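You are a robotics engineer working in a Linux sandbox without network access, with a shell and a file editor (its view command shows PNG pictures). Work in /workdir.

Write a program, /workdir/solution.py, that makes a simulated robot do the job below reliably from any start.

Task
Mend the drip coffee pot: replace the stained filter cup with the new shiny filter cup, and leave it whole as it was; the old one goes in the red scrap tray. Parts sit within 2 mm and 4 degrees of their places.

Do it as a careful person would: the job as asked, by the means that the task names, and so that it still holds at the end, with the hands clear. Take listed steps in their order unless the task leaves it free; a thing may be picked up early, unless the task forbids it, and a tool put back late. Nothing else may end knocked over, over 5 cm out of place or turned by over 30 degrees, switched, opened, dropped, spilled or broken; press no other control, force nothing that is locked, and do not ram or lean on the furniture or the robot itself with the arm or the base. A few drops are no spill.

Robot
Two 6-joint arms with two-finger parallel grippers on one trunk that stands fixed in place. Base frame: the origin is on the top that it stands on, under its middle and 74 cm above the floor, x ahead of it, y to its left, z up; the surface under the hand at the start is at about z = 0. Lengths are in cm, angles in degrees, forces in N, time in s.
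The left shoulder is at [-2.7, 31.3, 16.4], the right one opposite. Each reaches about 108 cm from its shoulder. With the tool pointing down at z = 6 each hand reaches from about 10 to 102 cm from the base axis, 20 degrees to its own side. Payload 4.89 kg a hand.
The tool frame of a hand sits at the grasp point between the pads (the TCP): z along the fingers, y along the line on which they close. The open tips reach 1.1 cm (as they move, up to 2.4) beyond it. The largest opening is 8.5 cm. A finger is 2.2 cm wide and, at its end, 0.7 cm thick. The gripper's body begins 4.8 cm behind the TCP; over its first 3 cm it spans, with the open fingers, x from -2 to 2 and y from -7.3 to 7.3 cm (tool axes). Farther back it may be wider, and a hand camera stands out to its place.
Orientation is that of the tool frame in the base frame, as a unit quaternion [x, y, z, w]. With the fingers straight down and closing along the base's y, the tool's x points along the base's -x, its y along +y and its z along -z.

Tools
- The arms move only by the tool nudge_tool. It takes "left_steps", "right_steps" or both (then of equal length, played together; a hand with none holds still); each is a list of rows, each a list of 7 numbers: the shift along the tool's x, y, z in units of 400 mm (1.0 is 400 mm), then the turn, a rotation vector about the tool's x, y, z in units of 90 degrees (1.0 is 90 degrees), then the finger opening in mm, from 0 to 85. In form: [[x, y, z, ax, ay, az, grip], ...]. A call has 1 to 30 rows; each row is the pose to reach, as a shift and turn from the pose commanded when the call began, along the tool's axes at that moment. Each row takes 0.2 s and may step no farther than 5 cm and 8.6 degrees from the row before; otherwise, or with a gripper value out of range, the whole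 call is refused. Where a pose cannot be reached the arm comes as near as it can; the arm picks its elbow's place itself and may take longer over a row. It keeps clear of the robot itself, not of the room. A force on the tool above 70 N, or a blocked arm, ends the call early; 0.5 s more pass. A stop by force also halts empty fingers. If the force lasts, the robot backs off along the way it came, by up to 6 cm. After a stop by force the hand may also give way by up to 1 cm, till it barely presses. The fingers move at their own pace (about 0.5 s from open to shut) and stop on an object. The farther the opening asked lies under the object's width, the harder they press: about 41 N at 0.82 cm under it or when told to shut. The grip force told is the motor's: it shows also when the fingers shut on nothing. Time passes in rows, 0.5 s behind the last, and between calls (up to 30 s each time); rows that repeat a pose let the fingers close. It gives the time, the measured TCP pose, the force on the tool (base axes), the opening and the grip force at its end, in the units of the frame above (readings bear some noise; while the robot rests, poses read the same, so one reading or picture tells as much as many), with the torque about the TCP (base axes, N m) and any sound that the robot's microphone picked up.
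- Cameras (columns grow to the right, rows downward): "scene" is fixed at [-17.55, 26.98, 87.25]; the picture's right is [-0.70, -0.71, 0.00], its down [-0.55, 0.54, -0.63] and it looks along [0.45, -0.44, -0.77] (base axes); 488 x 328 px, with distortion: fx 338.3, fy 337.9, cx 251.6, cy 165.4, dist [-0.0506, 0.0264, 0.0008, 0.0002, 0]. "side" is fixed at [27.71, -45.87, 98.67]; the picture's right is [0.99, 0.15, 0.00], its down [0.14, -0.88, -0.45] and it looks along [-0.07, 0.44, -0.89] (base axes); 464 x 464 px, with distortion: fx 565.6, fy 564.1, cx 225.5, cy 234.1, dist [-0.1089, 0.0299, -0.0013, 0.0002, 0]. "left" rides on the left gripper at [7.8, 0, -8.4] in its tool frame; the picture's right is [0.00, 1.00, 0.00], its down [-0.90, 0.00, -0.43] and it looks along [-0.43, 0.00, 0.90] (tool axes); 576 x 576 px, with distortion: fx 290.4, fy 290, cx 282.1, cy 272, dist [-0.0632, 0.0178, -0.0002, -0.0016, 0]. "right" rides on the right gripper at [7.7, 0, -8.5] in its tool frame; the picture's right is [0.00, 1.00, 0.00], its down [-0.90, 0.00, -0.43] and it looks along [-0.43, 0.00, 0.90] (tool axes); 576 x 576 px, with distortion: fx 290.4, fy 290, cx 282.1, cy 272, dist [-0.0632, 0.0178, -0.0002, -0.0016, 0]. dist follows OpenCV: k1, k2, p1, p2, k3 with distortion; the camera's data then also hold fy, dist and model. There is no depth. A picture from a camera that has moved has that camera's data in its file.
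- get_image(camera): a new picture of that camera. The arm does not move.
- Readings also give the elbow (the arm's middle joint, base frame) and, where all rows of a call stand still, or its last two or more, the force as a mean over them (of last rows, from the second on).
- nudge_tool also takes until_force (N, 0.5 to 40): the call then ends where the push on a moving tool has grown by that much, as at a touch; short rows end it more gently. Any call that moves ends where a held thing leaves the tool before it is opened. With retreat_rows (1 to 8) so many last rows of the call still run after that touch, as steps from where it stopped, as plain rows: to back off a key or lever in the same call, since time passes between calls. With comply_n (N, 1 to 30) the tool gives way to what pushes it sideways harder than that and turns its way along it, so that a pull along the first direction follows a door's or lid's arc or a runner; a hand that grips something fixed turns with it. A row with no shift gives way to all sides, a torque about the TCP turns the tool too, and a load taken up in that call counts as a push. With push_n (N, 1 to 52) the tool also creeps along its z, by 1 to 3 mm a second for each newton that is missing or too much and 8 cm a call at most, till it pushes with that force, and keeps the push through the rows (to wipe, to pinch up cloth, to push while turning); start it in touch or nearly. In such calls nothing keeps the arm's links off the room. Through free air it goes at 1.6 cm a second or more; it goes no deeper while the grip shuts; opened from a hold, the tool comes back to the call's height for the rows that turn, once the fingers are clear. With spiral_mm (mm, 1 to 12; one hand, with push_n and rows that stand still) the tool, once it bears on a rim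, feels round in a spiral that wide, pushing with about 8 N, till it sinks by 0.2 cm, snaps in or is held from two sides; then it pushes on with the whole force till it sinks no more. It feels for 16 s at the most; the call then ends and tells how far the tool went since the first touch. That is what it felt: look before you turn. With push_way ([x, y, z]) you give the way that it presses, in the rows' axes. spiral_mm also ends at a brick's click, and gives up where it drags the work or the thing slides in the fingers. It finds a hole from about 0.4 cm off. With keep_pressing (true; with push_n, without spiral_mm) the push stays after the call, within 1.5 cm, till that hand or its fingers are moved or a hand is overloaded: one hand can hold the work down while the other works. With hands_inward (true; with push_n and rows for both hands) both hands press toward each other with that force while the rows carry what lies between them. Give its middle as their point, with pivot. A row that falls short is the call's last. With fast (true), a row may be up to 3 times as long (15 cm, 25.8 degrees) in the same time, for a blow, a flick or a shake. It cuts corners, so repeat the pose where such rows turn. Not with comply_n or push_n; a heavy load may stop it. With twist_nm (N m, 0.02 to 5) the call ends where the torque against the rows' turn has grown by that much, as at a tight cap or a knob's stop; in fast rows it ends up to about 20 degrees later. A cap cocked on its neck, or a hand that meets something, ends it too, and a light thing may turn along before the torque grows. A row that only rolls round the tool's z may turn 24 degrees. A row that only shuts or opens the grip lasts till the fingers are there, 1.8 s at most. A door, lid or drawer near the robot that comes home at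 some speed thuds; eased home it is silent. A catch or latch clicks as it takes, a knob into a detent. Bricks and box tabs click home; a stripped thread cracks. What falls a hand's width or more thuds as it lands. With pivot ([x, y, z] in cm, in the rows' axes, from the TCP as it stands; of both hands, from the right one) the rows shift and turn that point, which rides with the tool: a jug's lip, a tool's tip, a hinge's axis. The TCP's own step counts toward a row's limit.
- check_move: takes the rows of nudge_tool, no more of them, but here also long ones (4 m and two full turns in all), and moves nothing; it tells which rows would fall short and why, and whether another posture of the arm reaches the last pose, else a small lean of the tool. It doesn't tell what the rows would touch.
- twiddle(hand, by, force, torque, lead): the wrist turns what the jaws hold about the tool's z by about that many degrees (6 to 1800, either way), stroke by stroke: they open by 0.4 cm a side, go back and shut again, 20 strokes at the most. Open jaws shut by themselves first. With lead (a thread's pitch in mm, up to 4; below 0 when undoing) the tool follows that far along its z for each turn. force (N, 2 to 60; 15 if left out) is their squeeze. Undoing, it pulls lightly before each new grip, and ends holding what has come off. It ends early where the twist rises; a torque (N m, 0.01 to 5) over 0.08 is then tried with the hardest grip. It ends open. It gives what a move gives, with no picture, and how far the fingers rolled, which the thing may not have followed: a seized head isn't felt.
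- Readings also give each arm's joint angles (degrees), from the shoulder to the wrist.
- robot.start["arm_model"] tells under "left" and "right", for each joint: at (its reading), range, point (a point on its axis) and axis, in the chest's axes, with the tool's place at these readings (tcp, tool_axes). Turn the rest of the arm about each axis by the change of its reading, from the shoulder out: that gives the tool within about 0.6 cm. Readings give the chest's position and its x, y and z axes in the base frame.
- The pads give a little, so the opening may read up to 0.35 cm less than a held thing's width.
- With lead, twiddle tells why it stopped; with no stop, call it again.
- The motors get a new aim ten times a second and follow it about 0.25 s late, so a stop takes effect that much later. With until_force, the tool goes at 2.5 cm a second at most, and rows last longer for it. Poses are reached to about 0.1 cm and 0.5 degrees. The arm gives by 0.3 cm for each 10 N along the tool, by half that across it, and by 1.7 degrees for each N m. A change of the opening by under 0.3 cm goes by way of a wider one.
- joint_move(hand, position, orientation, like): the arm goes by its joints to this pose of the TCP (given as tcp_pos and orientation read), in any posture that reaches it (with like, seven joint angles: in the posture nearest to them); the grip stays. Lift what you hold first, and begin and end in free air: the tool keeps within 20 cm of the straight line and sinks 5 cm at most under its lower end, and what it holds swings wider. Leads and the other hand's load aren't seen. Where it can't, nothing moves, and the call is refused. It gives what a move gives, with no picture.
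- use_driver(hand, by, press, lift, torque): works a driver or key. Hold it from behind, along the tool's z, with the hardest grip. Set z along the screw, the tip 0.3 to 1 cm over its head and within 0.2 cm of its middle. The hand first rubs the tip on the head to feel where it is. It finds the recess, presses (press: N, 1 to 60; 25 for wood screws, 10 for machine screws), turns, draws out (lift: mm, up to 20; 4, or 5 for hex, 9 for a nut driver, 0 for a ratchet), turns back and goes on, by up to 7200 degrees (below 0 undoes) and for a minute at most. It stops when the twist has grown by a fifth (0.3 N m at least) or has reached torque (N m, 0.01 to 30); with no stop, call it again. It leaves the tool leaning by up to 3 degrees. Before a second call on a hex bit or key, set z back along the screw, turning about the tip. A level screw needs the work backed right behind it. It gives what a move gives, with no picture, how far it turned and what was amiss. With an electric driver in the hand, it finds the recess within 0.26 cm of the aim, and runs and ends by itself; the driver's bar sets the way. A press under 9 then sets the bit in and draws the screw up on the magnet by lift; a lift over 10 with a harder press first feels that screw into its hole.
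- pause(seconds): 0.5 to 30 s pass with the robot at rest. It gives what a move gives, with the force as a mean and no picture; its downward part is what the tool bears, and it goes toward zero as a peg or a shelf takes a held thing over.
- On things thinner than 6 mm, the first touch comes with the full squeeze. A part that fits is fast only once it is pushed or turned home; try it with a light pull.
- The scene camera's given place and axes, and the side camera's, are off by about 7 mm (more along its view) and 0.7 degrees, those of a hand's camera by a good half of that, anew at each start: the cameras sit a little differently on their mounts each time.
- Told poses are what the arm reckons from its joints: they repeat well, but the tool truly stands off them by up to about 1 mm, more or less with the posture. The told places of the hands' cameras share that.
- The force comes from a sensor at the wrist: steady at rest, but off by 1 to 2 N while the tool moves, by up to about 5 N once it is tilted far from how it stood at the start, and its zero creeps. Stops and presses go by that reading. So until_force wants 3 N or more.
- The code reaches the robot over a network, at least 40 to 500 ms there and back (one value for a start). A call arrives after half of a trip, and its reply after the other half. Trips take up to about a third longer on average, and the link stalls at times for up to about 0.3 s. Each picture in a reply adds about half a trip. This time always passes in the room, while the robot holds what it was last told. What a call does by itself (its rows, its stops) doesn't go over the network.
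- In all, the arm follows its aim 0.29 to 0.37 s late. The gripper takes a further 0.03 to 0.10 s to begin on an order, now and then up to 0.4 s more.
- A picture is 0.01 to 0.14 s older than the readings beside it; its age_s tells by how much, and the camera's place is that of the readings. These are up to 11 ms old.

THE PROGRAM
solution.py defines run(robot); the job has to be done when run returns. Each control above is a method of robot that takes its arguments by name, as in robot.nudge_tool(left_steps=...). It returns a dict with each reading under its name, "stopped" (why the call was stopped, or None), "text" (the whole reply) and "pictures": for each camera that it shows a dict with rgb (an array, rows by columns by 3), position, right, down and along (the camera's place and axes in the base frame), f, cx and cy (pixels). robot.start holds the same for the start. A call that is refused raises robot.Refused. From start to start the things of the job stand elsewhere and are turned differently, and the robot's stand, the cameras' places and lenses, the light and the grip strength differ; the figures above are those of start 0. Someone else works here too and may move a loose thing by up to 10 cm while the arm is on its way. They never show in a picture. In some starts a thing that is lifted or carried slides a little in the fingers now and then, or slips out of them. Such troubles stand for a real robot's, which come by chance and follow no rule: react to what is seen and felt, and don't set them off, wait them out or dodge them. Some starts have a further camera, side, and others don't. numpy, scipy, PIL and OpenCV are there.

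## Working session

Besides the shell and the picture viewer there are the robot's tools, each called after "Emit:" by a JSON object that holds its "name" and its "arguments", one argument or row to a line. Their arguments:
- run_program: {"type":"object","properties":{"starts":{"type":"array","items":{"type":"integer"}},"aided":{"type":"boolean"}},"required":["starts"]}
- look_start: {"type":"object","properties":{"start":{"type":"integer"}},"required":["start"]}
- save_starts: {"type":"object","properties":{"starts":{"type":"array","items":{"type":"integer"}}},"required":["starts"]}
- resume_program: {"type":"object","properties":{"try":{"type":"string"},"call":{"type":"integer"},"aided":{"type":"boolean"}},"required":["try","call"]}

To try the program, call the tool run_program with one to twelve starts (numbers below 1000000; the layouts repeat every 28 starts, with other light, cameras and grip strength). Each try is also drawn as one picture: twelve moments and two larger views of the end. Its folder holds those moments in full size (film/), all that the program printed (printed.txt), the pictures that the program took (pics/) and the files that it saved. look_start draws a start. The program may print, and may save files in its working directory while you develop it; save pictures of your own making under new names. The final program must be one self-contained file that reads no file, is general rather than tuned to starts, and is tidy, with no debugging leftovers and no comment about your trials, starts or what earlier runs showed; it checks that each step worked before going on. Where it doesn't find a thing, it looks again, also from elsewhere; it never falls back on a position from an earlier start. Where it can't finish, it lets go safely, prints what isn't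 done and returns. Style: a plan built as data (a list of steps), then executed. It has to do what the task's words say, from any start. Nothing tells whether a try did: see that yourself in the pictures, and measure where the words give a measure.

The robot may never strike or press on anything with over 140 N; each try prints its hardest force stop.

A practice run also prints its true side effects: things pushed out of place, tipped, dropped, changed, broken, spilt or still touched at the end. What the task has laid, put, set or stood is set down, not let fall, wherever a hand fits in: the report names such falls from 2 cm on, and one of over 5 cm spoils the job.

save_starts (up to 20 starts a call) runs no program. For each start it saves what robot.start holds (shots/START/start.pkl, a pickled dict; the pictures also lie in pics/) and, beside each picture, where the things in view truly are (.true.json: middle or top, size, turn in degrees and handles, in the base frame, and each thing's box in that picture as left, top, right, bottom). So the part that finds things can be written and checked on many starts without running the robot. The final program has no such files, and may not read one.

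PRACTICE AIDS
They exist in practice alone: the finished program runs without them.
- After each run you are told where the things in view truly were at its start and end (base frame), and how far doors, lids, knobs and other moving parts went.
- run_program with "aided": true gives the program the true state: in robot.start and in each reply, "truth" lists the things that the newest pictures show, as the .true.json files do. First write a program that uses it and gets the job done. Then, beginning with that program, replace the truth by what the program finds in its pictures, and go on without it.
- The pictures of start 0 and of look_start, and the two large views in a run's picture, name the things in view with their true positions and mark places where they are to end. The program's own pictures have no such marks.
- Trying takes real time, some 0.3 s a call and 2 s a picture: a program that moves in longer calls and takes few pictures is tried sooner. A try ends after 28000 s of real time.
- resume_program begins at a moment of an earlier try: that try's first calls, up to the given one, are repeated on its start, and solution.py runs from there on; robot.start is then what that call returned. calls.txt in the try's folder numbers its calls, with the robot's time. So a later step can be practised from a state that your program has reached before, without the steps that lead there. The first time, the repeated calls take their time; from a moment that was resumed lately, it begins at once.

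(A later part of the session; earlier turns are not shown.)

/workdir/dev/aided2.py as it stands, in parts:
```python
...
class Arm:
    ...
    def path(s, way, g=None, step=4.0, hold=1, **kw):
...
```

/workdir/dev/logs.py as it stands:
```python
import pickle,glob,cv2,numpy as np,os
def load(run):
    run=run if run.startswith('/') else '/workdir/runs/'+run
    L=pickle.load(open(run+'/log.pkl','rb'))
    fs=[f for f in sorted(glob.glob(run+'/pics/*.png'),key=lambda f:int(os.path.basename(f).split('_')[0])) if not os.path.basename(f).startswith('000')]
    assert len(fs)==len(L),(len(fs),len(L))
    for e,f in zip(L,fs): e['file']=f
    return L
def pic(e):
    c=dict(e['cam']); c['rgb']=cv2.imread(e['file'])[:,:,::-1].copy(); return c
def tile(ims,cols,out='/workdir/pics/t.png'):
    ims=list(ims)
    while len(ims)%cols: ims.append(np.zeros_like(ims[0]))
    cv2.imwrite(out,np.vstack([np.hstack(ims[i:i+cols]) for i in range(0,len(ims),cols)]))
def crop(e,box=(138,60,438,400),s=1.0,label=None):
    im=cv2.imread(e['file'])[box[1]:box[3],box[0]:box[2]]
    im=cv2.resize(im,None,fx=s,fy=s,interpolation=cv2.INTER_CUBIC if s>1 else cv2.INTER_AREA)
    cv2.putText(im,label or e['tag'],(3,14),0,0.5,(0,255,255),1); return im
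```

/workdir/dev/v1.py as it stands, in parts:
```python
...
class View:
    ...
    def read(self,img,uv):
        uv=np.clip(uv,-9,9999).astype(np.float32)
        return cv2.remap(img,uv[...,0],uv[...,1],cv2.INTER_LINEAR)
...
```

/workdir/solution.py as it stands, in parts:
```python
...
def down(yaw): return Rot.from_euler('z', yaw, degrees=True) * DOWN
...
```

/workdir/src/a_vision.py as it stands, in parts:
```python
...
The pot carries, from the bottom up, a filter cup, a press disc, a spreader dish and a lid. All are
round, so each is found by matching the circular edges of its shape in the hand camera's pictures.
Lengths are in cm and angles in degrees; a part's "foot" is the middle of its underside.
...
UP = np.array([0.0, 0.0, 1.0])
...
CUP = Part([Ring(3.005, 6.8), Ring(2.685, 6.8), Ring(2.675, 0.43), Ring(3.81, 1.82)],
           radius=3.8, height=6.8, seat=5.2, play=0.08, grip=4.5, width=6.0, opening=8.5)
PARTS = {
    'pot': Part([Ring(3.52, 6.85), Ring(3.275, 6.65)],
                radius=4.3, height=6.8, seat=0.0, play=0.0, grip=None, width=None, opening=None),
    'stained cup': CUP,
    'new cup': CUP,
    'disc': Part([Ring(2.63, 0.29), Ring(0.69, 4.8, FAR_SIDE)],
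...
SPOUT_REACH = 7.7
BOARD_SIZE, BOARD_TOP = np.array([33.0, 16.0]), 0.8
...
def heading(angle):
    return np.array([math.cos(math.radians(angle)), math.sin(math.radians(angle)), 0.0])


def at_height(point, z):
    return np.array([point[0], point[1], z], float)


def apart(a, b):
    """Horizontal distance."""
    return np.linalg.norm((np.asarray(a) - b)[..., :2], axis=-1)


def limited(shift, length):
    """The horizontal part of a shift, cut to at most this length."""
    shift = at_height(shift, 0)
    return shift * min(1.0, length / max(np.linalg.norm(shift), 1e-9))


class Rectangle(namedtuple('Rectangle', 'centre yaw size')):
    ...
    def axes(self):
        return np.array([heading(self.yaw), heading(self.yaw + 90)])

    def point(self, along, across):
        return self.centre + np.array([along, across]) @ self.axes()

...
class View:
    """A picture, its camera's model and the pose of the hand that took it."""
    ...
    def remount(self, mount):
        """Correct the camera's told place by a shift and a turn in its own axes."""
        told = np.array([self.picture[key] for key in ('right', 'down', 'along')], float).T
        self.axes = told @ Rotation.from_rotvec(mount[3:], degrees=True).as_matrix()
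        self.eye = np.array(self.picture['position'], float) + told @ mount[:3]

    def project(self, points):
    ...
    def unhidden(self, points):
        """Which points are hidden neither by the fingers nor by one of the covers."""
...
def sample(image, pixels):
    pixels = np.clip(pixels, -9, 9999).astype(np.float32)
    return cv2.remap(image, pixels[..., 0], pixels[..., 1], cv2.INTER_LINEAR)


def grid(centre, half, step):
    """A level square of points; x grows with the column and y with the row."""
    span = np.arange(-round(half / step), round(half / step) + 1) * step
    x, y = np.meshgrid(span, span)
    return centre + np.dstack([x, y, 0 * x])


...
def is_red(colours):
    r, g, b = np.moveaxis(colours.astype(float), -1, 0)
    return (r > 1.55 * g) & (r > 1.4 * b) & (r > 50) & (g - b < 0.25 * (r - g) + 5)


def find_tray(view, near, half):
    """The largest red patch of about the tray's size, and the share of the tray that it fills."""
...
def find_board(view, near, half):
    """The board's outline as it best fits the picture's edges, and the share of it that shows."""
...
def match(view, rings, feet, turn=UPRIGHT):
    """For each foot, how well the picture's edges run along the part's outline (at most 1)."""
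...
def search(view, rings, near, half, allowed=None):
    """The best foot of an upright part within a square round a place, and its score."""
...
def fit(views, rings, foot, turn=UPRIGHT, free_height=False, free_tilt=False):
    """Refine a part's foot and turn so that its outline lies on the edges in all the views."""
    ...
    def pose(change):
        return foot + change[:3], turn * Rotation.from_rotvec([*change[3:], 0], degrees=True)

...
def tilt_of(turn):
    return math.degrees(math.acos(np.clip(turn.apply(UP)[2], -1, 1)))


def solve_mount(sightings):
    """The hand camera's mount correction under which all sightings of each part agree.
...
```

```bash
cd /workdir; python -c "
import pickle; s=pickle.load(open('shots/0/start.pkl','rb')); m=s['arm_model']; print(type(m), m.keys()); print(str(m['left'])[:700]); print([k for k in s if 'chest' in k], s['chest position'], s['chest axes'])"; grep -h -B1 -A0 "SEAT" runs/013_start*/printed.txt | grep -v "^--" | paste - - | awk '{ if (match($0,/SEAT [a-z]+ [-0-9.]+/)) { s=substr($0,RSTART,RLENGTH); split(s,a," "); if (a[3]>0.3) print } }' | cut -c1-260; ls runs/008_* runs/009_start5 -d; python - <<'EOF'
import sys,glob; sys.path.insert(0,'/workdir/dev')
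from logs import *
import collections
for r in sorted(glob.glob('/workdir/runs/00[89]_*')):
    try: L=load(r); print(r,collections.Counter(e['tag'].rstrip('0123456789') for e in L), list(L[-1].keys()))
    except Exception as e: print(r,e)
EOF
```

```text
<class 'dict'> dict_keys(['left', 'right'])
{'at': [38.98, 5.15, 0.0, 80.11, 85.4, 90.08, 38.99], 'range': [[-170.0, 170.0], [-95.0, 112.0], [0.0, 0.0], [2.0, 164.0], [-66.0, 273.0], [-170.0, 170.0], [-175.0, 175.0]], 'point': [[6.0, 42.0, 0.0], [-2.68, 31.27, 0.0], [-2.68, 31.27, 0.0], [8.53, 39.06, 42.33], [38.9, 14.48, 45.57], [30.91, 4.61, 45.57], [38.71, -1.68, 35.6]], 'axis': [[0.0, 0.0, -1.0], [0.629, 0.7774, 0.0], [0.0, 0.0, 0.0], [0.629, 0.7774, 0.0], [-0.629, -0.7774, 0.0], [0.7774, -0.629, 0.0025], [-0.0029, 0.0005, 1.0]], 'slides': [False, False, False, False, False, False, False], 'tcp': [38.75, -1.69, 21.39], 'tool_axes': [[-1.0, -0.0003, -0.0029], [-0.0003, 1.0, -0.0005], [0.0029, -0.0005, -1.0]]}
['chest position', 'chest axes'] [-0.0, -0.01, 16.41] [[1.0, 0.0, 0.0], [0.0, 1.0, 0.0], [0.0, 0.0, 1.0]]
62 move left t=218.5 [ 15.7 -11.6  16.9] err [-0.01  0.02  1.39] 0.3 F [-0.3 -0.2 -0.4] op 1.81 21.7 j1 65.6 HELD drip pot lid [ 0.02  0.05 -3.  ] tilt 0 yaw -90.0 	SEAT lid 0.79 [0.04, -0.04, -0.01]
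40 move left t=185.1 [ 25.7 -11.7  11.1] err [-0.02 -0.02  1.88] 0.4 F [ 0.  -0.4 -0.5] op 6.0 27.7 j1 56.4 HELD shiny filter cup [ 0.02 -0.02 -2.17] tilt 0 yaw -90.0 	SEAT new 1.28 [0.11, 0.02, 0.0]
54 move left t=234.3 [ 20.9 -11.6  15.1] err [-0.05  0.    1.18] 0.3 F [-0.6  0.1 -1.1] op 1.28 20.7 j1 60.6 HELD water spreader dish [-0.02  0.01 -2.7 ] tilt 6 yaw -89.0 	SEAT dish 0.58 [0.02, 0.03, -0.01]
61 move left t=269.3 [ 20.8 -11.8  16.9] err [ 0.04 -0.01  1.31] 0.2 F [0.6 0.  0. ] op 1.79 20.7 j1 60.6 HELD drip pot lid [-0.06  0.06 -3.02] tilt 2 yaw -90.0 	SEAT lid 0.71 [0.0, 0.07, 0.01]
40 move right t=160.2 [39.2 -3.3 11. ] err [0.   0.   2.08] 0.3 F [-0.3  0.1 -0.9] op 5.97 41.0 j1 34.0 HELD shiny filter cup [ 0.05  0.02 -2.14] tilt 0 yaw 85.0 	SEAT new 1.48 [-0.01, -0.02, 0.02]
40 move right t=164.3 [39.4 -3.2 10.9] err [-0.04 -0.03  2.03] 0.2 F [-0.4  0.1 -0.8] op 5.97 40.4 j1 34.1 HELD shiny filter cup [-0.02  0.06 -2.13] tilt 0 yaw 85.0 	SEAT new 1.43 [-0.01, -0.03, 0.02]
runs/008_start17
runs/008_start22
runs/008_start5
runs/008_start8
runs/009_start5
/workdir/runs/008_start17 Counter({'cal': 3, 'nadir_lid': 2, 'hover_lid': 2, 'grip_lid': 2, 'lift_lid': 2, 'carry_lid': 2, 'above_lid': 2, 'down_lid': 2, 'nadir_dish': 2, 'hover_dish': 2, 'grip_dish': 2, 'lift_dish': 2, 'carry_dish': 2, 'above_dish': 2, 'down_dish': 2, 'nadir_disc': 2, 'hover_disc': 2, 'grip_disc': 2, 'lift_disc': 2, 'carry_disc': 2, 'above_disc': 2, 'down_disc': 2, 'end': 2, 'survey': 1, 'over': 1, 'nadir_old': 1, 'hover_old': 1, 'grip_old': 1, 'lift_old': 1, 'carry_old': 1, 'above_old': 1, 'down_old': 1, 'nadir_new': 1, 'hover_new': 1, 'grip_new': 1, 'lift_new': 1, 'carry_new': 1, 'above_new': 1, 'down_new': 1}) ['tag', 'cam', 'truth', 'p', 'q', 'opening', 'side', 'held', 'file']
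/workdir/runs/008_start22 Counter({'survey': 1}) ['tag', 'cam', 'truth', 'p', 'q', 'opening', 'side', 'held', 'file']
/workdir/runs/008_start5 Counter({'cal': 3, 'survey': 1, 'over': 1, 'nadir_lid': 1, 'hover_lid': 1, 'grip_lid': 1, 'lift_lid': 1, 'carry_lid': 1, 'above_lid': 1, 'down_lid': 1, 'nadir_dish': 1}) ['tag', 'cam', 'truth', 'p', 'q', 'opening', 'side', 'held', 'file']
/workdir/runs/008_start8 Counter({'cal': 3, 'lost': 3, 'survey': 1, 'over': 1, 'nadir_lid': 1, 'hover_lid': 1, 'grip_lid': 1, 'lift_lid': 1, 'carry_lid': 1, 'above_lid': 1, 'down_lid': 1, 'nadir_dish': 1, 'hover_dish': 1, 'grip_dish': 1, 'lift_dish': 1}) ['tag', 'cam', 'truth', 'p', 'q', 'opening', 'side', 'held', 'file']
/workdir/runs/009_start5 Counter({'lift': 7}) ['tag', 'cam', 'truth', 'p', 'q', 'opening', 'side', 'held', 'file']
```

```bash
cd /workdir; python - <<'EOF'
import sys,glob; sys.path[:0]=['dev','src']
from a_vision import *; from logs import *
ims=[]
def row(e,lab):
    T={t['name']:t for t in e['truth']}
    lid=T['drip pot lid']; d=T.get('water spreader dish')
    print(lab,e['tag'],'lift',round(lid['foot_top_z'][0]-12.2,1),'dish',d and d['foot_top_z'])
    ims.append(crop(e,(168,140,398,400),1.2,lab))
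for e in load('009_start5'): row(e,'009')
row([e for e in load('008_start5') if e['tag']=='lift_lid'][0],'008')
for s in (1,2,3,4,6,7,8,9,10,11): row([e for e in load(f'013_start{s}') if e['tag']=='peek_lid'][0],str(s))
tile(ims,6)
EOF
```

```text
009 lift lift 5.8 dish [11.6, 14.2]
009 lift lift 6.0 dish None
009 lift lift 6.0 dish None
009 lift lift 6.0 dish [11.6, 14.2]
009 lift lift 5.9 dish [11.6, 14.2]
009 lift lift 6.0 dish [11.6, 14.2]
009 lift lift 5.9 dish [11.6, 14.2]
008 lift_lid lift 2.2 dish None
1 peek_lid lift 4.6 dish [11.6, 14.2]
2 peek_lid lift 4.6 dish [11.6, 14.2]
3 peek_lid lift 4.7 dish [11.6, 14.2]
4 peek_lid lift 4.6 dish [11.6, 14.2]
6 peek_lid lift 4.7 dish [11.6, 14.2]
7 peek_lid lift 4.6 dish [11.6, 14.2]
8 peek_lid lift 4.6 dish [11.6, 14.2]
9 peek_lid lift 4.6 dish [11.6, 14.2]
10 peek_lid lift 4.7 dish [11.6, 14.2]
11 peek_lid lift 4.7 dish [11.6, 14.2]
```

View /workdir/pics/t.png

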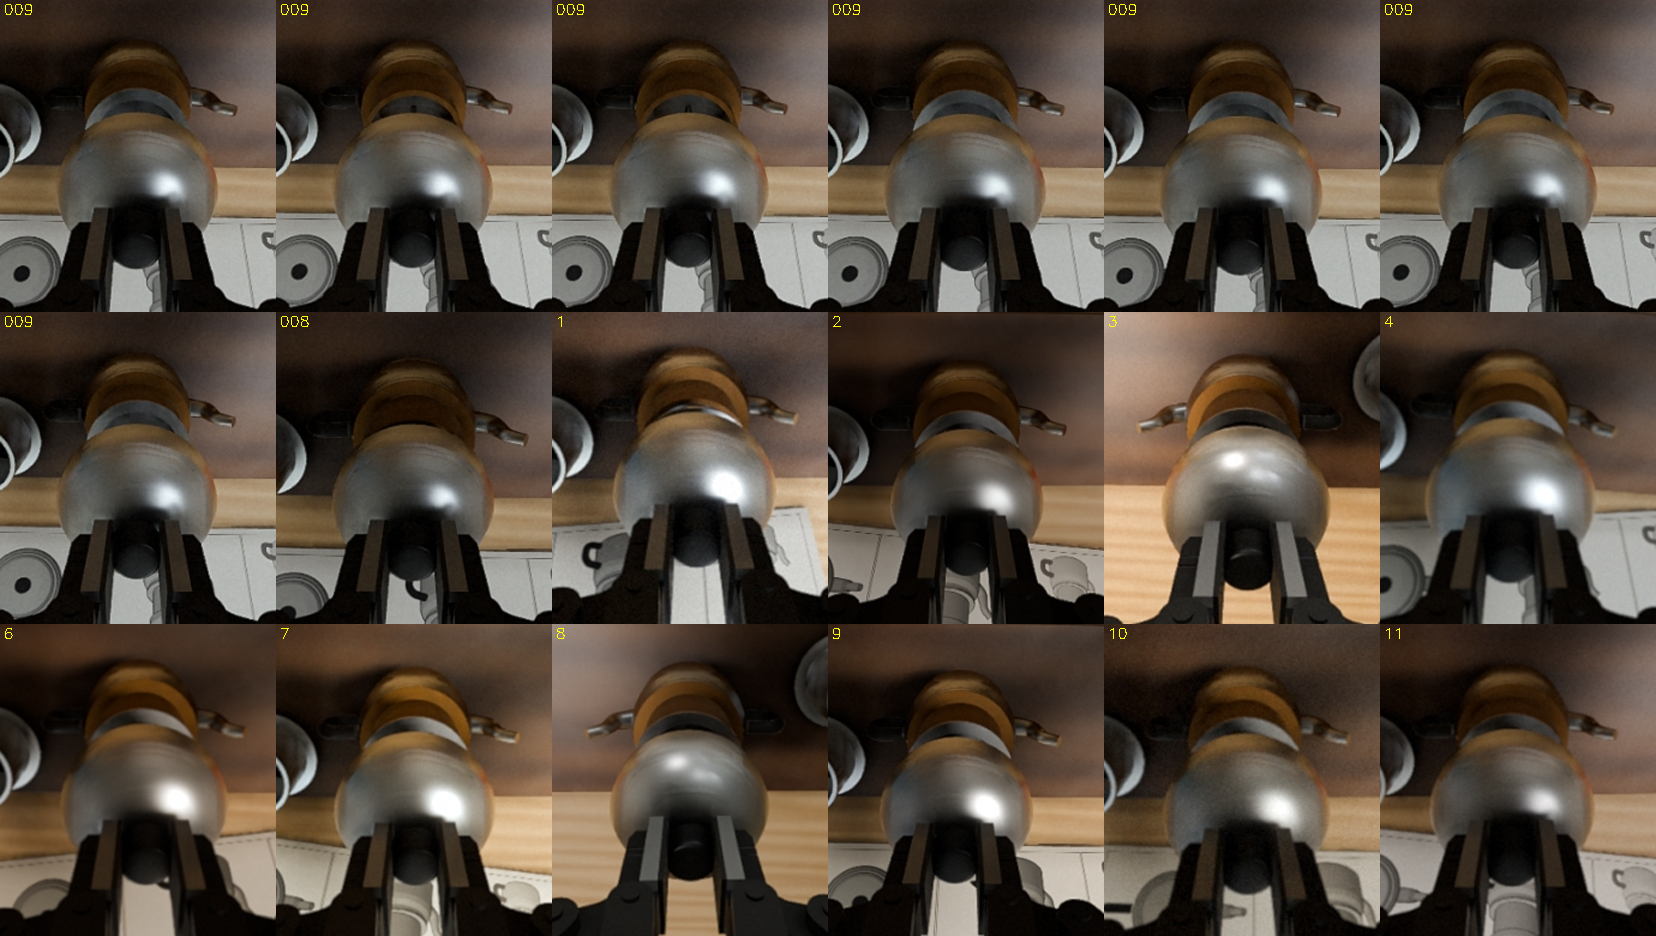

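```bash
cd /workdir; cat > src/b_hand.py <<'EOF'

# ---------------------------------------------------------------------------------------------
# A hand and its camera
# ---------------------------------------------------------------------------------------------

FINGER_REACH = 2.4      # how far the fingertips can stand out beyond the grasp point
FULLY_OPEN = 8.5
TOUCH_FORCE = 4


class Setback(Exception):
    """A move or a check didn't work out; another attempt may."""


def pointing_down(yaw):
    return Rotation.from_euler('z', yaw, degrees=True) * Rotation.from_quat([0, 1, 0, 0])


class Hand:
    """Moves one gripper in the base frame and takes its camera's pictures."""

    def __init__(self, robot, side):
        self.robot, self.side = robot, side
        self.readings = robot.start
        self.asked_opening = FULLY_OPEN
        self.mount = np.zeros(6)
        self.load = None    # name of the part in the fingers
        chest = np.array(robot.start['chest axes'], float)
        first_joint = robot.start['arm_model'][side]['point'][0]
        self.base = at_height(robot.start['chest position'] + first_joint @ chest, 0)

    @property
    def position(self):
        return np.array(self.readings[self.side + '_tcp_pos'], float)

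    @property
    def rotation(self):
        return Rotation.from_quat(self.readings[self.side + '_orientation'])

    @property
    def opening(self):
        return self.readings[self.side + '_opening']

    @property
    def yaw(self):
        backward = self.rotation.apply([-1, 0, 0])
        return math.degrees(math.atan2(backward[1], backward[0]))

    def look(self):
        picture = self.robot.get_image(camera=self.side)['pictures'][self.side]
        return View(picture, self.mount, (self.position, self.rotation, self.opening))

    def play(self, poses, **options):
        """Send (position, rotation) poses as rows; gives why the arm stopped, if it did."""
        for first in range(0, len(poses), 30):
            back = self.rotation.inv()
            rows = [[*(back.apply(position - self.position) / 40).tolist(),
                     *((back * rotation).as_rotvec(degrees=True) / 90).tolist(),
                     10 * self.asked_opening] for position, rotation in poses[first:first + 30]]
            self.readings = self.robot.nudge_tool(**{self.side + '_steps': rows}, **options)
            stopped = self.readings['stopped']
            if self.load and (self.opening < PARTS[self.load].width / 2 or 'left the tool' in str(stopped)):
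                lost, self.load = self.load, None
                raise Setback(f'the {lost} slipped out of the fingers')
            if stopped:
                return stopped
        return None

    def follow(self, waypoints, pace=4.0, opening=None, feel=False, exact=True):
        """Go through (position, rotation) waypoints at pace cm a row; True if a touch ended it."""
        if opening is not None:
            self.asked_opening = opening
        poses = [(self.position, self.rotation)]
        for goal, goal_rotation in waypoints:
            position, rotation = poses[-1]
            turn = (rotation.inv() * goal_rotation).as_rotvec(degrees=True)
            count = math.ceil(max(np.linalg.norm(goal - position) / pace, np.linalg.norm(turn) / 7, 0.1))
            poses += [(position + share * (goal - position),
                       rotation * Rotation.from_rotvec(share * turn, degrees=True))
                      for share in np.arange(1, count + 1) / count]
        stopped = self.play(poses[1:] + poses[-1:], **({'until_force': TOUCH_FORCE} if feel else {}))
        if stopped and feel and 'as was asked' in stopped:
            return True
        if stopped:
            raise Setback(f'the arm was stopped: {stopped}')
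        if exact and np.linalg.norm(self.position - waypoints[-1][0]) > 0.5:
            raise Setback('the arm fell short of its goal')
        return False

    def go(self, position, yaw, **manner):
        return self.follow([(position, pointing_down(yaw))], **manner)

    def rise(self, z, **manner):
        """Go straight up to this height, unless the hand is there already."""
        if self.position[2] < z - 0.1:
            self.follow([(at_height(self.position, z), self.rotation)], **manner)

    def set_opening(self, opening):
        self.asked_opening = opening
        self.play([(self.position, self.rotation)] * 3)

    def shake(self):
        """A few short, quick strokes up and down."""
        low, high = (self.position, self.rotation), (self.position + 0.8 * UP, self.rotation)
        self.play([high, low] * 3, fast=True)

EOF
cat > src/c_job.py <<'EOF'

# ---------------------------------------------------------------------------------------------
# The job
# ---------------------------------------------------------------------------------------------

BOARD, TRAY, POT = 'board', 'tray', 'pot'
ATTEMPTS = 6
SURE, LIKELY = 0.55, 0.3    # match scores: enough to find a part, enough to confirm a place
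CAMERA_ASIDE = 7.0          # the hand stands this far aside when its camera is over a place
TRAVEL_HEIGHT = 38.0
WIDE_GRIP_YAW = -90         # wide-open fingers close across the board, clear of the pot's handle
VANTAGES = [(3, 0, 33), (6, -11, 30), (6, 11, 30), (10, 0, 27), (-2, 0, 38)]
NUDGES = [(0, 0), (0.08, 0), (-0.05, 0.08), (-0.05, -0.08)]


class Job:
    """What is known of the scene, and the steps that the plan is made of."""

    def __init__(self, robot):
        self.start = robot.start
        self.hands = {side: Hand(robot, side) for side in ('left', 'right')}
        self.hand = None
        self.board = self.tray = None
        self.feet = {}          # where each part was last seen or put
        self.stack = ['pot', 'stained cup', 'disc', 'dish', 'lid']
        self.off_axis = dict.fromkeys(PARTS, np.zeros(3))   # of parts in the stack, from the pot
        self.hang = np.zeros(3)     # the held part's foot in the tool frame

    # --- What stands where ---

    def top(self, name):
        return self.feet[name][2] + PARTS[name].height

    def summit(self):
        """The part of the stack that stands out highest."""
        return max(self.stack, key=lambda name: PARTS[name].seat + PARTS[name].height)

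    def seat(self, name):
        return self.feet['pot'] + PARTS[name].seat * UP

    def others(self, name):
        return {other: foot for other, foot in self.feet.items() if other not in (name, self.hand.load)}

    def floor_under(self, point):
        for support in (self.board, self.tray):
            if support.depth(point) > 0:
                return at_height(point, support.centre[2])
        return at_height(point, 0)

    def note(self, name, foot):
        """Record where a part is; the stack moves as one."""
        if name not in self.stack:
            self.feet[name] = foot
            return
        self.feet['pot'] = at_height(foot - self.off_axis[name], BOARD_TOP)
        for member in self.stack:
            self.feet[member] = self.seat(member) + self.off_axis[member]

    def obstacles(self, name):
        """Everything but this part, as rows of (x, y, top, radius)."""
        rows = [[*(foot + ring.height * UP), ring.radius]
                for other, foot in self.others(name).items() for ring in PARTS[other].rings]
        pot = self.feet['pot'] + PARTS['pot'].height * UP
        rows.append([*pot, PARTS['pot'].radius])
        for side in (-1, 1):
            rows.append([*(pot + side * (SPOUT_REACH - 1.5) * self.board.axes()[0]), 1.5])
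        return np.array(rows)

    def clear_height(self):
        """The height of the grasp point at which the hand and its load pass over everything."""
        below = self.hang[2] + 2.3 if self.hand.load else FINGER_REACH + 1.8
        return max(self.top(name) for name in self.others(None)) + below

    def free_yaw(self, name, foot):
        """The yaw that leaves the hand most room round a part standing on the floor here."""
        part = PARTS[name]
        half = part.opening / 2
        outline_of_hand = np.array(     # circles in the tool frame: x, y, lowest z, radius
            [(0, side * y, z, radius) for side in (-1, 1)
             for y, z, radius in ((half + 0.4, 2.0, 1.3), (half + 1.6, -2.0, 1.6), (5.5, -4.8, 2.0))]
            + [(7.8, 0, -5.5, 3.0)])
        obstacles = self.obstacles(name)
        usual = WIDE_GRIP_YAW if part is CUP and self.board.depth(foot) > 0 else 0

        def cost(yaw):
            circles = foot + part.grip * UP + pointing_down(yaw).apply(outline_of_hand[:, :3])
            gaps = apart(circles[:, None], obstacles[:, :3]) - outline_of_hand[:, 3:] - obstacles[:, 3]
            gaps = np.maximum(gaps, circles[:, 2:] - obstacles[:, 2])
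            return abs(yaw - usual) / 360 - min(gaps.min(), 1.0)

        return min(range(-90, 91, 15), key=cost)

    # --- Getting about and looking ---

    def travel(self, goal, yaw, **manner):
        """Go up, across and down to a pose."""
        hand = self.hand
        cruise = max(hand.position[2], goal[2], self.clear_height())
        hand.follow([(at_height(hand.position, cruise), hand.rotation),
                     (at_height(goal, cruise), pointing_down(yaw)), (goal, pointing_down(yaw))],
                    pace=2.5 if hand.load else 4.0, **manner)

    def held_foot(self):
        return self.hand.position + self.hand.rotation.apply(self.hang)

    def look(self):
        """A picture, with what the held part hides marked."""
        view = self.hand.look()
        if self.hand.load:
            rings = PARTS[self.hand.load].rings
            view.covers = [(self.held_foot() + ring.height * UP, ring.radius) for ring in rings]
        return view

    def views_round(self, centre):
        """Pictures from one vantage after another, for as long as they are wanted."""
        for offset in VANTAGES:
            self.travel(at_height(centre, 0) + offset, 0, exact=False)
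            yield self.look()

    def look_down_on(self, foot, yaw):
        z = max(self.clear_height(), 16.0)
        self.travel(at_height(foot, z) + CAMERA_ASIDE * heading(yaw), yaw, exact=False)
        return self.look()

    def sight(self, name):
        """Measure a part's place from straight above, seeking it if it has gone; gives the view."""
        rings = PARTS[name].rings
        for _ in range(3):
            expected = self.feet[name]
            view = self.look_down_on(expected, 0 if name in self.stack else self.free_yaw(name, expected))
            foot, score = search(view, rings, expected, 2.0)
            if score < SURE:
                self.seek(name)
                continue
            self.note(name, fit([view], rings, foot)[0])
            if apart(foot, expected) < 1.5:
                return view
        raise Setback(f"the {name}'s place can't be measured")

    def seek(self, name):
        """Find a part that isn't where it was left: on the pot, or upright anywhere round about."""
        rings = PARTS[name].rings
        loose = [foot for other, foot in self.others(name).items() if other not in self.stack]

        def vacant(feet):
            return np.all([apart(feet, foot) > 3.5 for foot in loose + [self.feet['pot']]], axis=0)

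        for view in self.views_round(self.board.centre):
            if name in self.stack:
                foot, score = search(view, rings, self.seat(name), 12)
            else:
                foot, score = search(view, rings, self.floor_under(self.feet[name]), 20, vacant)
                foot = self.floor_under(foot)
            if score >= SURE:
                return self.note(name, foot)
        raise Setback(f"the {name} can't be found")

    def measure_hang(self, view):
        """Update where the held part sits in the fingers, in which it may have slid."""
        rings, covers, view.covers = PARTS[self.hand.load].rings, view.covers, []
        feet = self.held_foot() + np.arange(-1.6, 0.5, 0.06)[:, None] * UP
        scores = match(view, rings, feet)
        if scores.max() > LIKELY:
            foot, _ = fit([view], rings, feet[scores.argmax()], free_height=True)
            seen = self.hand.rotation.inv().apply(foot - self.hand.position)
            self.hang = np.where(np.abs(seen - self.hang) > [0.2, 0.3, 0.25], seen, self.hang)
        view.covers = covers

    # --- Steps: getting to know the scene ---

    def choose_hand(self):
        """Find the tray, and take the hand on its side for the work."""
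        def views():
            yield [View(picture) for picture in self.start['pictures'].values()]
            for x, y in ((32, 22), (42, 28), (25, 12)):
                for side, sign in (('left', 1), ('right', -1)):
                    hand = self.hands[side]
                    hand.rise(TRAVEL_HEIGHT + 4, exact=False)
                    hand.go(np.array([x, sign * y, TRAVEL_HEIGHT + 4]), 0, exact=False)
                    yield [hand.look()]

        for batch in views():
            tray, share = max((find_tray(view, (30, 0), 48) for view in batch), key=lambda found: found[1])
            if share > 0.85:
                self.tray = tray
                self.hand = self.hands['left' if tray.centre[1] > 0 else 'right']
                return
        raise Setback("the tray can't be found")

    def locate_board(self):
        inward = -np.sign(self.tray.centre[1])
        for x, y in ((7, 15), (7, 27), (16, 15), (7, 0)):
            self.hand.rise(TRAVEL_HEIGHT, exact=False)
            self.hand.go(at_height(self.tray.centre + [x, inward * y, 0], TRAVEL_HEIGHT), 0, exact=False)
            self.board, score = find_board(self.hand.look(), self.tray.centre, 34)
            if score > 0.5:
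                return
        raise Setback("the board can't be found")

    def stow_idle_arm(self):
        """Swing the other arm away if it stands near the board, else stretch it out high up."""
        idle = next(hand for hand in self.hands.values() if hand is not self.hand)
        reach = idle.position - idle.base
        bearing = math.degrees(math.atan2(reach[1], reach[0]))
        if apart(idle.base, self.board.centre) < 41:
            idle.rise(42, exact=False)
            turns = np.linspace(0, math.copysign(120, idle.base[1]) - bearing, 8)
            idle.follow([(idle.base + 48 * heading(bearing + turn) + 42 * UP, pointing_down(idle.yaw + turn))
                         for turn in turns], exact=False)
        else:
            idle.rise(45, exact=False)
            idle.go(idle.base + 63 * heading(bearing) + 45 * UP, idle.yaw, exact=False)

    def locate_parts(self):
        """Find the pot by its lid and the new cup, and calibrate the hand camera on them."""
        lid_rings, lid_level = PARTS['lid'].rings, self.board.centre + PARTS['lid'].seat * UP
        for offset in VANTAGES:
            self.hand.rise(offset[2])
            self.hand.go(at_height(self.board.centre, 0) + offset, 0, exact=False)
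            views = [self.hand.look()]
            lid, lid_score = search(views[0], lid_rings, lid_level, 14)
            cup, cup_score = search(views[0], CUP.rings, self.board.centre, 24, lambda feet: apart(feet, lid) > 6)
            if min(lid_score, cup_score) >= SURE:
                break
        else:
            raise Setback("the pot and the new cup can't both be found")
        self.note('lid', lid)
        self.note('new cup', self.floor_under(cup))

        for yaw, aside in ((90, 0), (0, 0), (-90, 0), (0, CAMERA_ASIDE)):
            self.travel(at_height(lid, 22) + aside * heading(yaw), yaw, exact=False)
            views.append(self.hand.look())
        self.calibrate(views)

    def calibrate(self, views):
        names = ('lid', 'new cup')
        for half in (2.5, 0.5):
            sightings = []
            for name in names:
                rings = PARTS[name].rings
                found = [(view, *search(view, rings, self.feet[name], half)) for view in views]
                seen = [(view, fit([view], rings, foot)[0]) for view, foot, score in found if score > 0.45]
                if len(seen) < (4 if name == 'lid' else 1):
                    raise Setback(f'the {name} shows in too few pictures to calibrate the camera')
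                sightings.append((rings, seen))
            mount, feet = solve_mount(sightings)
            for view in views:
                view.remount(mount)
            for name, foot in zip(names, feet):
                self.note(name, at_height(foot, self.feet[name][2]))
        for (rings, seen), foot in zip(sightings, feet):
            if any(apart(fit([view], rings, foot)[0], foot) > 0.25 for view, _ in seen):
                raise Setback('the pictures disagree, so the camera is not calibrated')
        self.hand.mount = mount

    def locate_tray(self):
        """Measure the tray from close by; gives the view."""
        toward_board = limited(self.board.centre - self.tray.centre, 9)
        for view in self.views_round(self.tray.centre + toward_board):
            tray, share = find_tray(view, self.tray.centre, 25)
            if share > 0.85:
                self.tray = tray
                return view
        raise Setback("the tray can't be found")

    # --- Steps: moving parts ---

    def transfer(self, name, goal):
        """Take a part, put it at its goal and see that it is there."""
        if self.hand.load != name:
            self.pick(name)
        {BOARD: self.put_on_board, TRAY: self.put_in_tray, POT: self.put_on_pot}[goal](name)

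    def pick(self, name):
        hand, part = self.hand, PARTS[name]
        guide = self.summit() if name in self.stack else name
        rings = PARTS[guide].rings
        above = self.sight(guide)
        yaw = 0 if name in self.stack else self.free_yaw(name, self.feet[name])
        self.travel(at_height(self.feet[guide], self.top(guide) + 4.2), yaw, opening=part.opening)
        close = self.look()
        foot, score = search(close, rings, self.feet[guide], 0.8)
        if score < LIKELY or apart(foot, self.feet[guide]) > 0.3:
            raise Setback(f'the {guide} is no longer where it was seen')
        self.note(guide, fit([above, close], rings, self.feet[guide])[0])

        foot, on_pot = self.feet[name], name in self.stack
        grasp = foot + part.grip * UP
        if hand.go(grasp, yaw, pace=0.5, feel=True):
            raise Setback(f'the fingers met something on the way to the {name}')
        if on_pot and name == 'lid':
            # Closing on the way up keeps the lid from wedging the dish.
            hand.go(grasp + 1.2 * UP, yaw, pace=0.1, opening=0)
            depth = part.grip + 0.3
        else:
            hand.set_opening(0)
            depth = hand.position[2] - foot[2]
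        if abs(hand.opening - part.width) > 0.35:
            raise Setback(f"the fingers didn't close on the {name}")
        hand.load = name
        self.hang = np.array([hand.rotation.inv().apply(at_height(foot - hand.position, 0))[0], 0, depth])
        if on_pot:
            self.stack.remove(name)

        free = self.top(self.summit()) if on_pot else foot[2]
        hand.go(at_height(grasp, free + depth + 1.0), yaw, pace=0.5)
        if on_pot and name == 'lid':
            self.leave_dish_behind(grasp)
        hand.go(at_height(grasp, self.clear_height()), yaw, pace=1.5)

    def leave_dish_behind(self, grasp):
        """See that the dish has stayed on the stained cup; shake it off the lid if it hasn't."""
        directions = np.array([heading(angle) for angle in range(155, 206, 2)])
        cup = self.feet['stained cup']
        rim, wall = cup + 2.85 * directions + 6.9 * UP, cup + 3.0 * directions + 5.0 * UP
        for _ in range(3):
            self.hand.go(grasp + 6 * UP, 0, pace=1.0)
            view = self.look()
            red, _, blue = sample(view.rgb, view.project(np.array([rim, wall]))).mean(1).T
            brownness = (red - blue) / (red + blue + 1)
            if brownness[0] < 0.7 * brownness[1]:
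                return
            self.hand.go(grasp + 0.9 * UP, 0, pace=0.5, feel=True)
            self.hand.shake()

    def carry_over(self, spot, yaw):
        """Bring the held part's foot over a spot; gives a view of both."""
        offset = pointing_down(yaw).apply(self.hang)
        self.travel(at_height(spot - offset, self.clear_height()), yaw)
        view = self.look()
        self.measure_hang(view)
        return view

    def lower(self, spot, yaw, careful_from):
        """Lower the held part to a touch; gives its foot's height over the spot, or -1 without one."""
        goal = spot - pointing_down(yaw).apply(self.hang)
        self.hand.go(at_height(goal, self.hand.position[2]), yaw)
        for height, pace in ((careful_from, 0.5), (-0.8, 0.15)):
            if self.hand.position[2] > goal[2] + height and self.hand.go(goal + height * UP, yaw, pace=pace, feel=True):
                return self.hand.position[2] - goal[2]
        return -1.0

    def let_go(self):
        """Open the fingers and draw them straight up, clear of the part."""
        name, self.hand.load = self.hand.load, None
        self.feet[name] = self.held_foot()
        self.hand.set_opening(PARTS[name].opening)
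        self.hand.rise(self.top(self.summit() if name in self.stack else name) + 4.2, pace=1.0)

    def set_down(self, name, spot, yaw):
        if abs(self.lower(spot, yaw, careful_from=1.0)) > 0.6:
            raise Setback(f"the {name} didn't come to rest where it should")
        self.let_go()
        self.feet[name] = spot

    def put_on_board(self, name):
        """Park the held part on the bare spot of the board that lies farthest from everything."""
        radius = PARTS[name].radius
        along, across = BOARD_SIZE / 2 - radius - 0.6
        spots = [self.board.point(a * along, b * across) for a in (-1, -0.6, 0.6, 1) for b in (-1, 0, 1)]
        obstacles = self.obstacles(name)
        spots.sort(key=lambda spot: -(apart(obstacles[:, :3], spot) - obstacles[:, 3]).min())
        for spot in spots[:4]:
            yaw = self.free_yaw(name, spot)
            view = self.carry_over(spot, yaw)
            points = grid(spot, radius, 0.15)
            shown = (apart(points, spot) < radius) & view.unhidden(points)
            edginess = np.linalg.norm(sample(view.edges, view.project(points)), axis=-1)
            if ((edginess > 0.8) & shown).sum() <= 0.05 * shown.sum():
                return self.set_down(name, spot, yaw)
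        raise Setback(f'there is no bare spot for the {name}')

    def put_in_tray(self, name):
        for _ in range(2):
            spot = self.tray.centre + limited(self.board.centre - self.tray.centre, 0.5)
            view = self.carry_over(spot, 0)
            points = grid(spot, 4.0, 0.25)
            shown = (apart(points, spot) < 4.0) & view.unhidden(points)
            if (is_red(sample(view.rgb, view.project(points))) & shown).sum() >= 0.9 * shown.sum():
                break
            self.locate_tray()
        self.set_down(name, spot, 0)
        view = self.locate_tray()
        foot, score = search(view, CUP.rings, self.tray.centre, 3.0)
        if score < LIKELY or self.tray.depth(foot) < 3.0:
            raise Setback(f"the {name} isn't standing in the tray")

    def put_on_pot(self, name):
        for _ in range(3):
            if self.insert(name):
                self.stack.append(name)
                self.let_go()
                return self.inspect(name)
        self.put_on_board(name)
        raise Setback(f"the {name} wouldn't go in and needs a fresh grip")

    def insert(self, name):
        """Lower the held part into the stack; True once it rests at the height of its seat."""
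        mouth = self.summit()
        self.sight(mouth)
        axis = self.seat(name) + self.off_axis[mouth] / 2
        view = self.carry_over(axis, 0)
        foot, score = search(view, PARTS[mouth].rings, self.feet[mouth], 1.0)
        if score > LIKELY and apart(foot, self.feet[mouth]) > 0.5:
            return False
        entry = self.top(mouth) - axis[2] + 0.5
        for nudge in NUDGES:
            height = self.lower(axis + [*nudge, 0], 0, entry)
            if -0.6 < height < 0.35:
                return True
            self.hand.rise(self.hand.position[2] + 0.7, pace=0.3)
            if not 0 < height < entry + 0.5:
                break
            self.measure_hang(self.look())
            axis = self.seat(name) + self.off_axis[mouth]
        self.hand.rise(self.clear_height(), pace=1.0)
        return False

    def inspect(self, name):
        """See from two sides that a part on the pot sits level and fully home."""
        part, seat = PARTS[name], self.seat(name)
        views = [self.look(), self.look_down_on(seat, 0)]
        if name != self.summit():
            views = views[1:]
        foot, score = search(views[-1], part.rings, seat, 1.0)
        foot, turn = fit(views, part.rings, foot, free_height=len(views) > 1, free_tilt=len(views) > 1)
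        self.off_axis[name] = limited(foot - seat, part.play)
        self.note(name, foot)
        if score < LIKELY or foot[2] - seat[2] > 0.35 or tilt_of(turn) > 4:
            raise Setback(f"the {name} doesn't sit level in its place")

    # --- Steps: finishing ---

    def recover(self):
        """After a setback: open empty fingers and draw the hand straight up."""
        if self.hand is None or not self.feet:
            return
        if not self.hand.load and self.hand.asked_opening == 0:
            self.hand.set_opening(min(self.hand.opening + 1.0, FULLY_OPEN))
        self.hand.rise(self.clear_height(), pace=1.0, exact=False)

    def withdraw(self):
        """Set down whatever is still held and take the hand well clear."""
        if self.hand is None:
            return
        if self.hand.load:
            self.put_on_board(self.hand.load)
        self.hand.rise(TRAVEL_HEIGHT, opening=FULLY_OPEN, exact=False)


Step = namedtuple('Step', 'description action arguments', defaults=[()])

PLAN = [
    Step('find the tray and choose a hand', Job.choose_hand),
    Step('find the board', Job.locate_board),
    Step('move the other arm out of the way', Job.stow_idle_arm),
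    Step('find the pot and the new cup', Job.locate_parts),
    Step('take off the lid', Job.transfer, ('lid', BOARD)),
    Step('take off the spreader dish', Job.transfer, ('dish', BOARD)),
    Step('take out the press disc', Job.transfer, ('disc', BOARD)),
    Step('measure the tray', Job.locate_tray),
    Step('put the stained cup in the tray', Job.transfer, ('stained cup', TRAY)),
    Step('fit the new cup', Job.transfer, ('new cup', POT)),
    Step('put the press disc back', Job.transfer, ('disc', POT)),
    Step('put the spreader dish back', Job.transfer, ('dish', POT)),
    Step('put the lid back', Job.transfer, ('lid', POT)),
    Step('take the hand clear', Job.withdraw),
]


def attempt(robot, job, step):
    """Try a step until it works, a few times at most; tells whether it did."""
    for number in range(ATTEMPTS):
        try:
            if number:
                job.recover()
            step.action(job, *step.arguments)
            return True
        except (Setback, robot.Refused) as trouble:
            print(f'{step.description}: {trouble}')
    return False


def run(robot):
    job = Job(robot)
    for index, step in enumerate(PLAN):
        if not attempt(robot, job, step):
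            attempt(robot, job, Step('draw back', Job.recover))
            attempt(robot, job, PLAN[-1])
            print('Not done: ' + '; '.join(left.description for left in PLAN[index:-1]))
            return
    print('Done: the pot is whole with the new cup, and the stained cup is in the tray.')
EOF
cat > src/z_hook.py <<'EOF'


# ---- development hook ----
import pickle, sys
_run = run
_N={'lid':'drip pot lid','dish':'water spreader dish','disc':'coffee press disc','stained cup':'stained filter cup','new cup':'shiny filter cup','pot':'drip pot'}
def run(robot):
    LOG=[]; TRUE={}; out=open('trace.txt','w'); J=[]
    np.set_printoptions(precision=2,suppress=True,linewidth=200)
    def say(*a): print(*a,file=out,flush=True)
    def who():
        f=sys._getframe(2); n=[]
        while f:
            if isinstance(f.f_locals.get('self'),Job): n.append(f.f_code.co_name); J[:]=[f.f_locals['self']]
            f=f.f_back
        return '/'.join(n[::-1])
    def note(r):
        for t in r.get('truth') or []: TRUE[t['name']]=t
    ol,op=Hand.look,Hand.play; calls=[0]
    gi,nt=robot.get_image,robot.nudge_tool
    class R:
        start=robot.start; Refused=robot.Refused
        def get_image(s,**k): r=gi(**k); note(r); calls[0]+=1; s.last=r; return r
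        def nudge_tool(s,**k): r=nt(**k); note(r); calls[0]+=1; return r
        def __getattr__(s,n): return getattr(robot,n)
    rb=R()
    def look(s):
        v=ol(s); w=who(); j=J[0]
        LOG.append(dict(tag=w,cam={k:x for k,x in v.picture.items() if k!='rgb'},truth=rb.last.get('truth'),p=s.position,q=s.rotation.as_quat(),opening=s.opening,held=s.load,mount=s.mount,feet=dict(j.feet),stack=list(j.stack),hang=j.hang,board=j.board and tuple(j.board),tray=j.tray and tuple(j.tray),call=calls[0]))
        pickle.dump(LOG,open('log.pkl','wb')); say(calls[0],'PIC',len(LOG)-1,w); return v
    def play(s,poses,**k):
        w=who()
        try: return op(s,poses,**k)
        finally:
            r=s.readings; h=''
            if s.load and _N[s.load] in TRUE:
                t=TRUE[_N[s.load]]; h='HELD err %s tilt %s'%(J[0].held_foot()-np.r_[t['centre'][:2],t['foot_top_z'][0]],t['tilt'])
            say(calls[0],w.split('/',1)[-1],'t%.0f'%r['time'],poses[-1][0],'err',s.position-poses[-1][0],'yaw %.0f'%s.yaw,'op',s.opening,'F',r[s.side+'_contact_force'],str(r['stopped'] or '')[:30],h,[l for l in r['text'].split('\n') if 'heard' in l] or '')
    Hand.look,Hand.play=look,play
    def wrap(name,fmt):
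        f=globals()[name]
        def g(*a,**k):
            r=f(*a,**k); say('    ',name,fmt(a,r)); return r
        globals()[name]=g
    nm=lambda rings:next((k for k,p in PARTS.items() if p.rings is rings),'?')
    wrap('search',lambda a,r:'%s half %s d %s score %.2f'%(nm(a[1]),a[3],r[0]-a[2],r[1]))
    wrap('fit',lambda a,r:'%s n%d %s d %s tilt %.1f'%(nm(a[1]),len(a[0]),r[0],r[0]-a[2],tilt_of(r[1])))
    wrap('solve_mount',lambda a,r:r[0]); wrap('find_tray',lambda a,r:(r[0] and r[0].centre,round(r[1],2))); wrap('find_board',lambda a,r:(r[0].centre,r[0].yaw,round(r[1],2)))
    lo=Job.lower
    def lower(s,*a,**k): r=lo(s,*a,**k); say('  LOWER',s.hand.load,'%.2f'%r,'hang',s.hang); return r
    Job.lower=lower
    pr=print
    def p2(*a): pr(*a,'@%d'%calls[0]); say('!!!',*a)
    globals()['print']=lambda *a,**k: pr(*a,**k) if k else p2(*a)
    _run(rb)
EOF
cat > build.sh <<'EOF'
#!/bin/bash
cd /workdir; cat src/a_vision.py src/b_hand.py src/c_job.py > solution.py; cp solution.py dev/sol.py
[ "$1" = dev ] && cat src/z_hook.py >> solution.py
python -c "import ast;ast.parse(open('/workdir/solution.py').read())"; wc -l solution.py
EOF
chmod +x build.sh; ./build.sh dev; python -m pyflakes dev/sol.py 2>&1 | head
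```

```text
1005 solution.py
python3.13: No module named pyflakes
```

Emit:
{"name": "run_program", "arguments": {
  "starts": [28,31],
  "aided": true
}}

```text
start 28: the program ran to its end; ended at 320 s after 164 calls; force stops 0; side effects: none; picture: runs/014_start28/film.png
truly, at the start (base frame, cm): drip pot middle [21.8, -11.5, 4.2], turned -92.0 degrees; shiny filter cup middle [24.4, -23.9, 4.2], turned 178.0 degrees; drip pot lid middle [21.8, -11.4, 14.5], turned -92.0 degrees; stained filter cup middle [21.8, -11.4, 9.4], turned -92.0 degrees; scrap top [25.9, 14.2, 0.4], turned -91.0 degrees; drip coffee pot leaflet middle [44.9, -12.5, 13.3], turned -93.0 degrees; dial middle [75.0, -14.0, 20.8], turned to 0.0 degrees (shut 0.0, open 355.0); kitchen timer middle [75.0, -14.0, 17.7], turned 0.0 degrees; kitchen scale middle [78.0, -40.0, 16.9], turned 0.0 degrees
truly, at the end (base frame, cm): drip pot middle [21.8, -11.5, 4.2], turned -92.0 degrees; shiny filter cup middle [21.8, -11.3, 9.4], turned -107.0 degrees; drip pot lid middle [21.8, -11.2, 14.5], turned -93.0 degrees; stained filter cup middle [25.8, 13.8, 3.8], turned -92.0 degrees; scrap top [25.9, 14.2, 0.4], turned -91.0 degrees; drip coffee pot leaflet middle [44.9, -12.5, 13.3], turned -93.0 degrees; coffee board middle [21.8, -11.4, 0.4], turned -92.0 degrees
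truly, parts that move: dial turns from 0 (shut) to 355 (open) degrees: 0 at the start, 0 to 0 on the way, 0 at the end; bag clip jaw turns from 0 (shut) to 110 (open) degrees: -0 at the start, -0 to -0 on the way, -0 at the end
Done: the pot is whole with the new cup, and the stained cup is in the tray. @164

start 31: the program ran to its end; ended at 292 s after 168 calls; force stops 0; side effects: none; picture: runs/014_start31/film.png
truly, at the start (base frame, cm): drip pot middle [39.3, -3.4, 4.2], turned 90.0 degrees; shiny filter cup middle [36.3, 8.9, 4.2], turned 0.0 degrees; drip pot lid middle [39.3, -3.5, 14.5], turned 90.0 degrees; stained filter cup middle [39.3, -3.5, 9.4], turned 90.0 degrees; scrap top [37.3, -33.1, 0.4], turned 109.0 degrees; red scrap tray middle [37.3, -33.1, 1.4], turned 109.0 degrees; coffee board middle [39.3, -3.5, 0.4], turned 90.0 degrees
truly, at the end (base frame, cm): drip pot middle [39.3, -3.4, 4.2], turned 90.0 degrees; shiny filter cup middle [39.3, -3.5, 9.4], turned 59.0 degrees; drip pot lid middle [39.2, -3.5, 14.5], turned 90.0 degrees; stained filter cup middle [37.4, -32.8, 3.8], turned 90.0 degrees; scrap top [37.3, -33.1, 0.4], turned 109.0 degrees; coffee board middle [39.3, -3.5, 0.4], turned 90.0 degrees; drip coffee pot leaflet middle [17.1, -1.9, 13.3], turned 88.0 degrees
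truly, parts that move: bag clip jaw turns from 0 (shut) to 110 (open) degrees: -0 at the start, -0 to -0 on the way, -0 at the end
Done: the pot is whole with the new cup, and the stained cup is in the tray. @168
```

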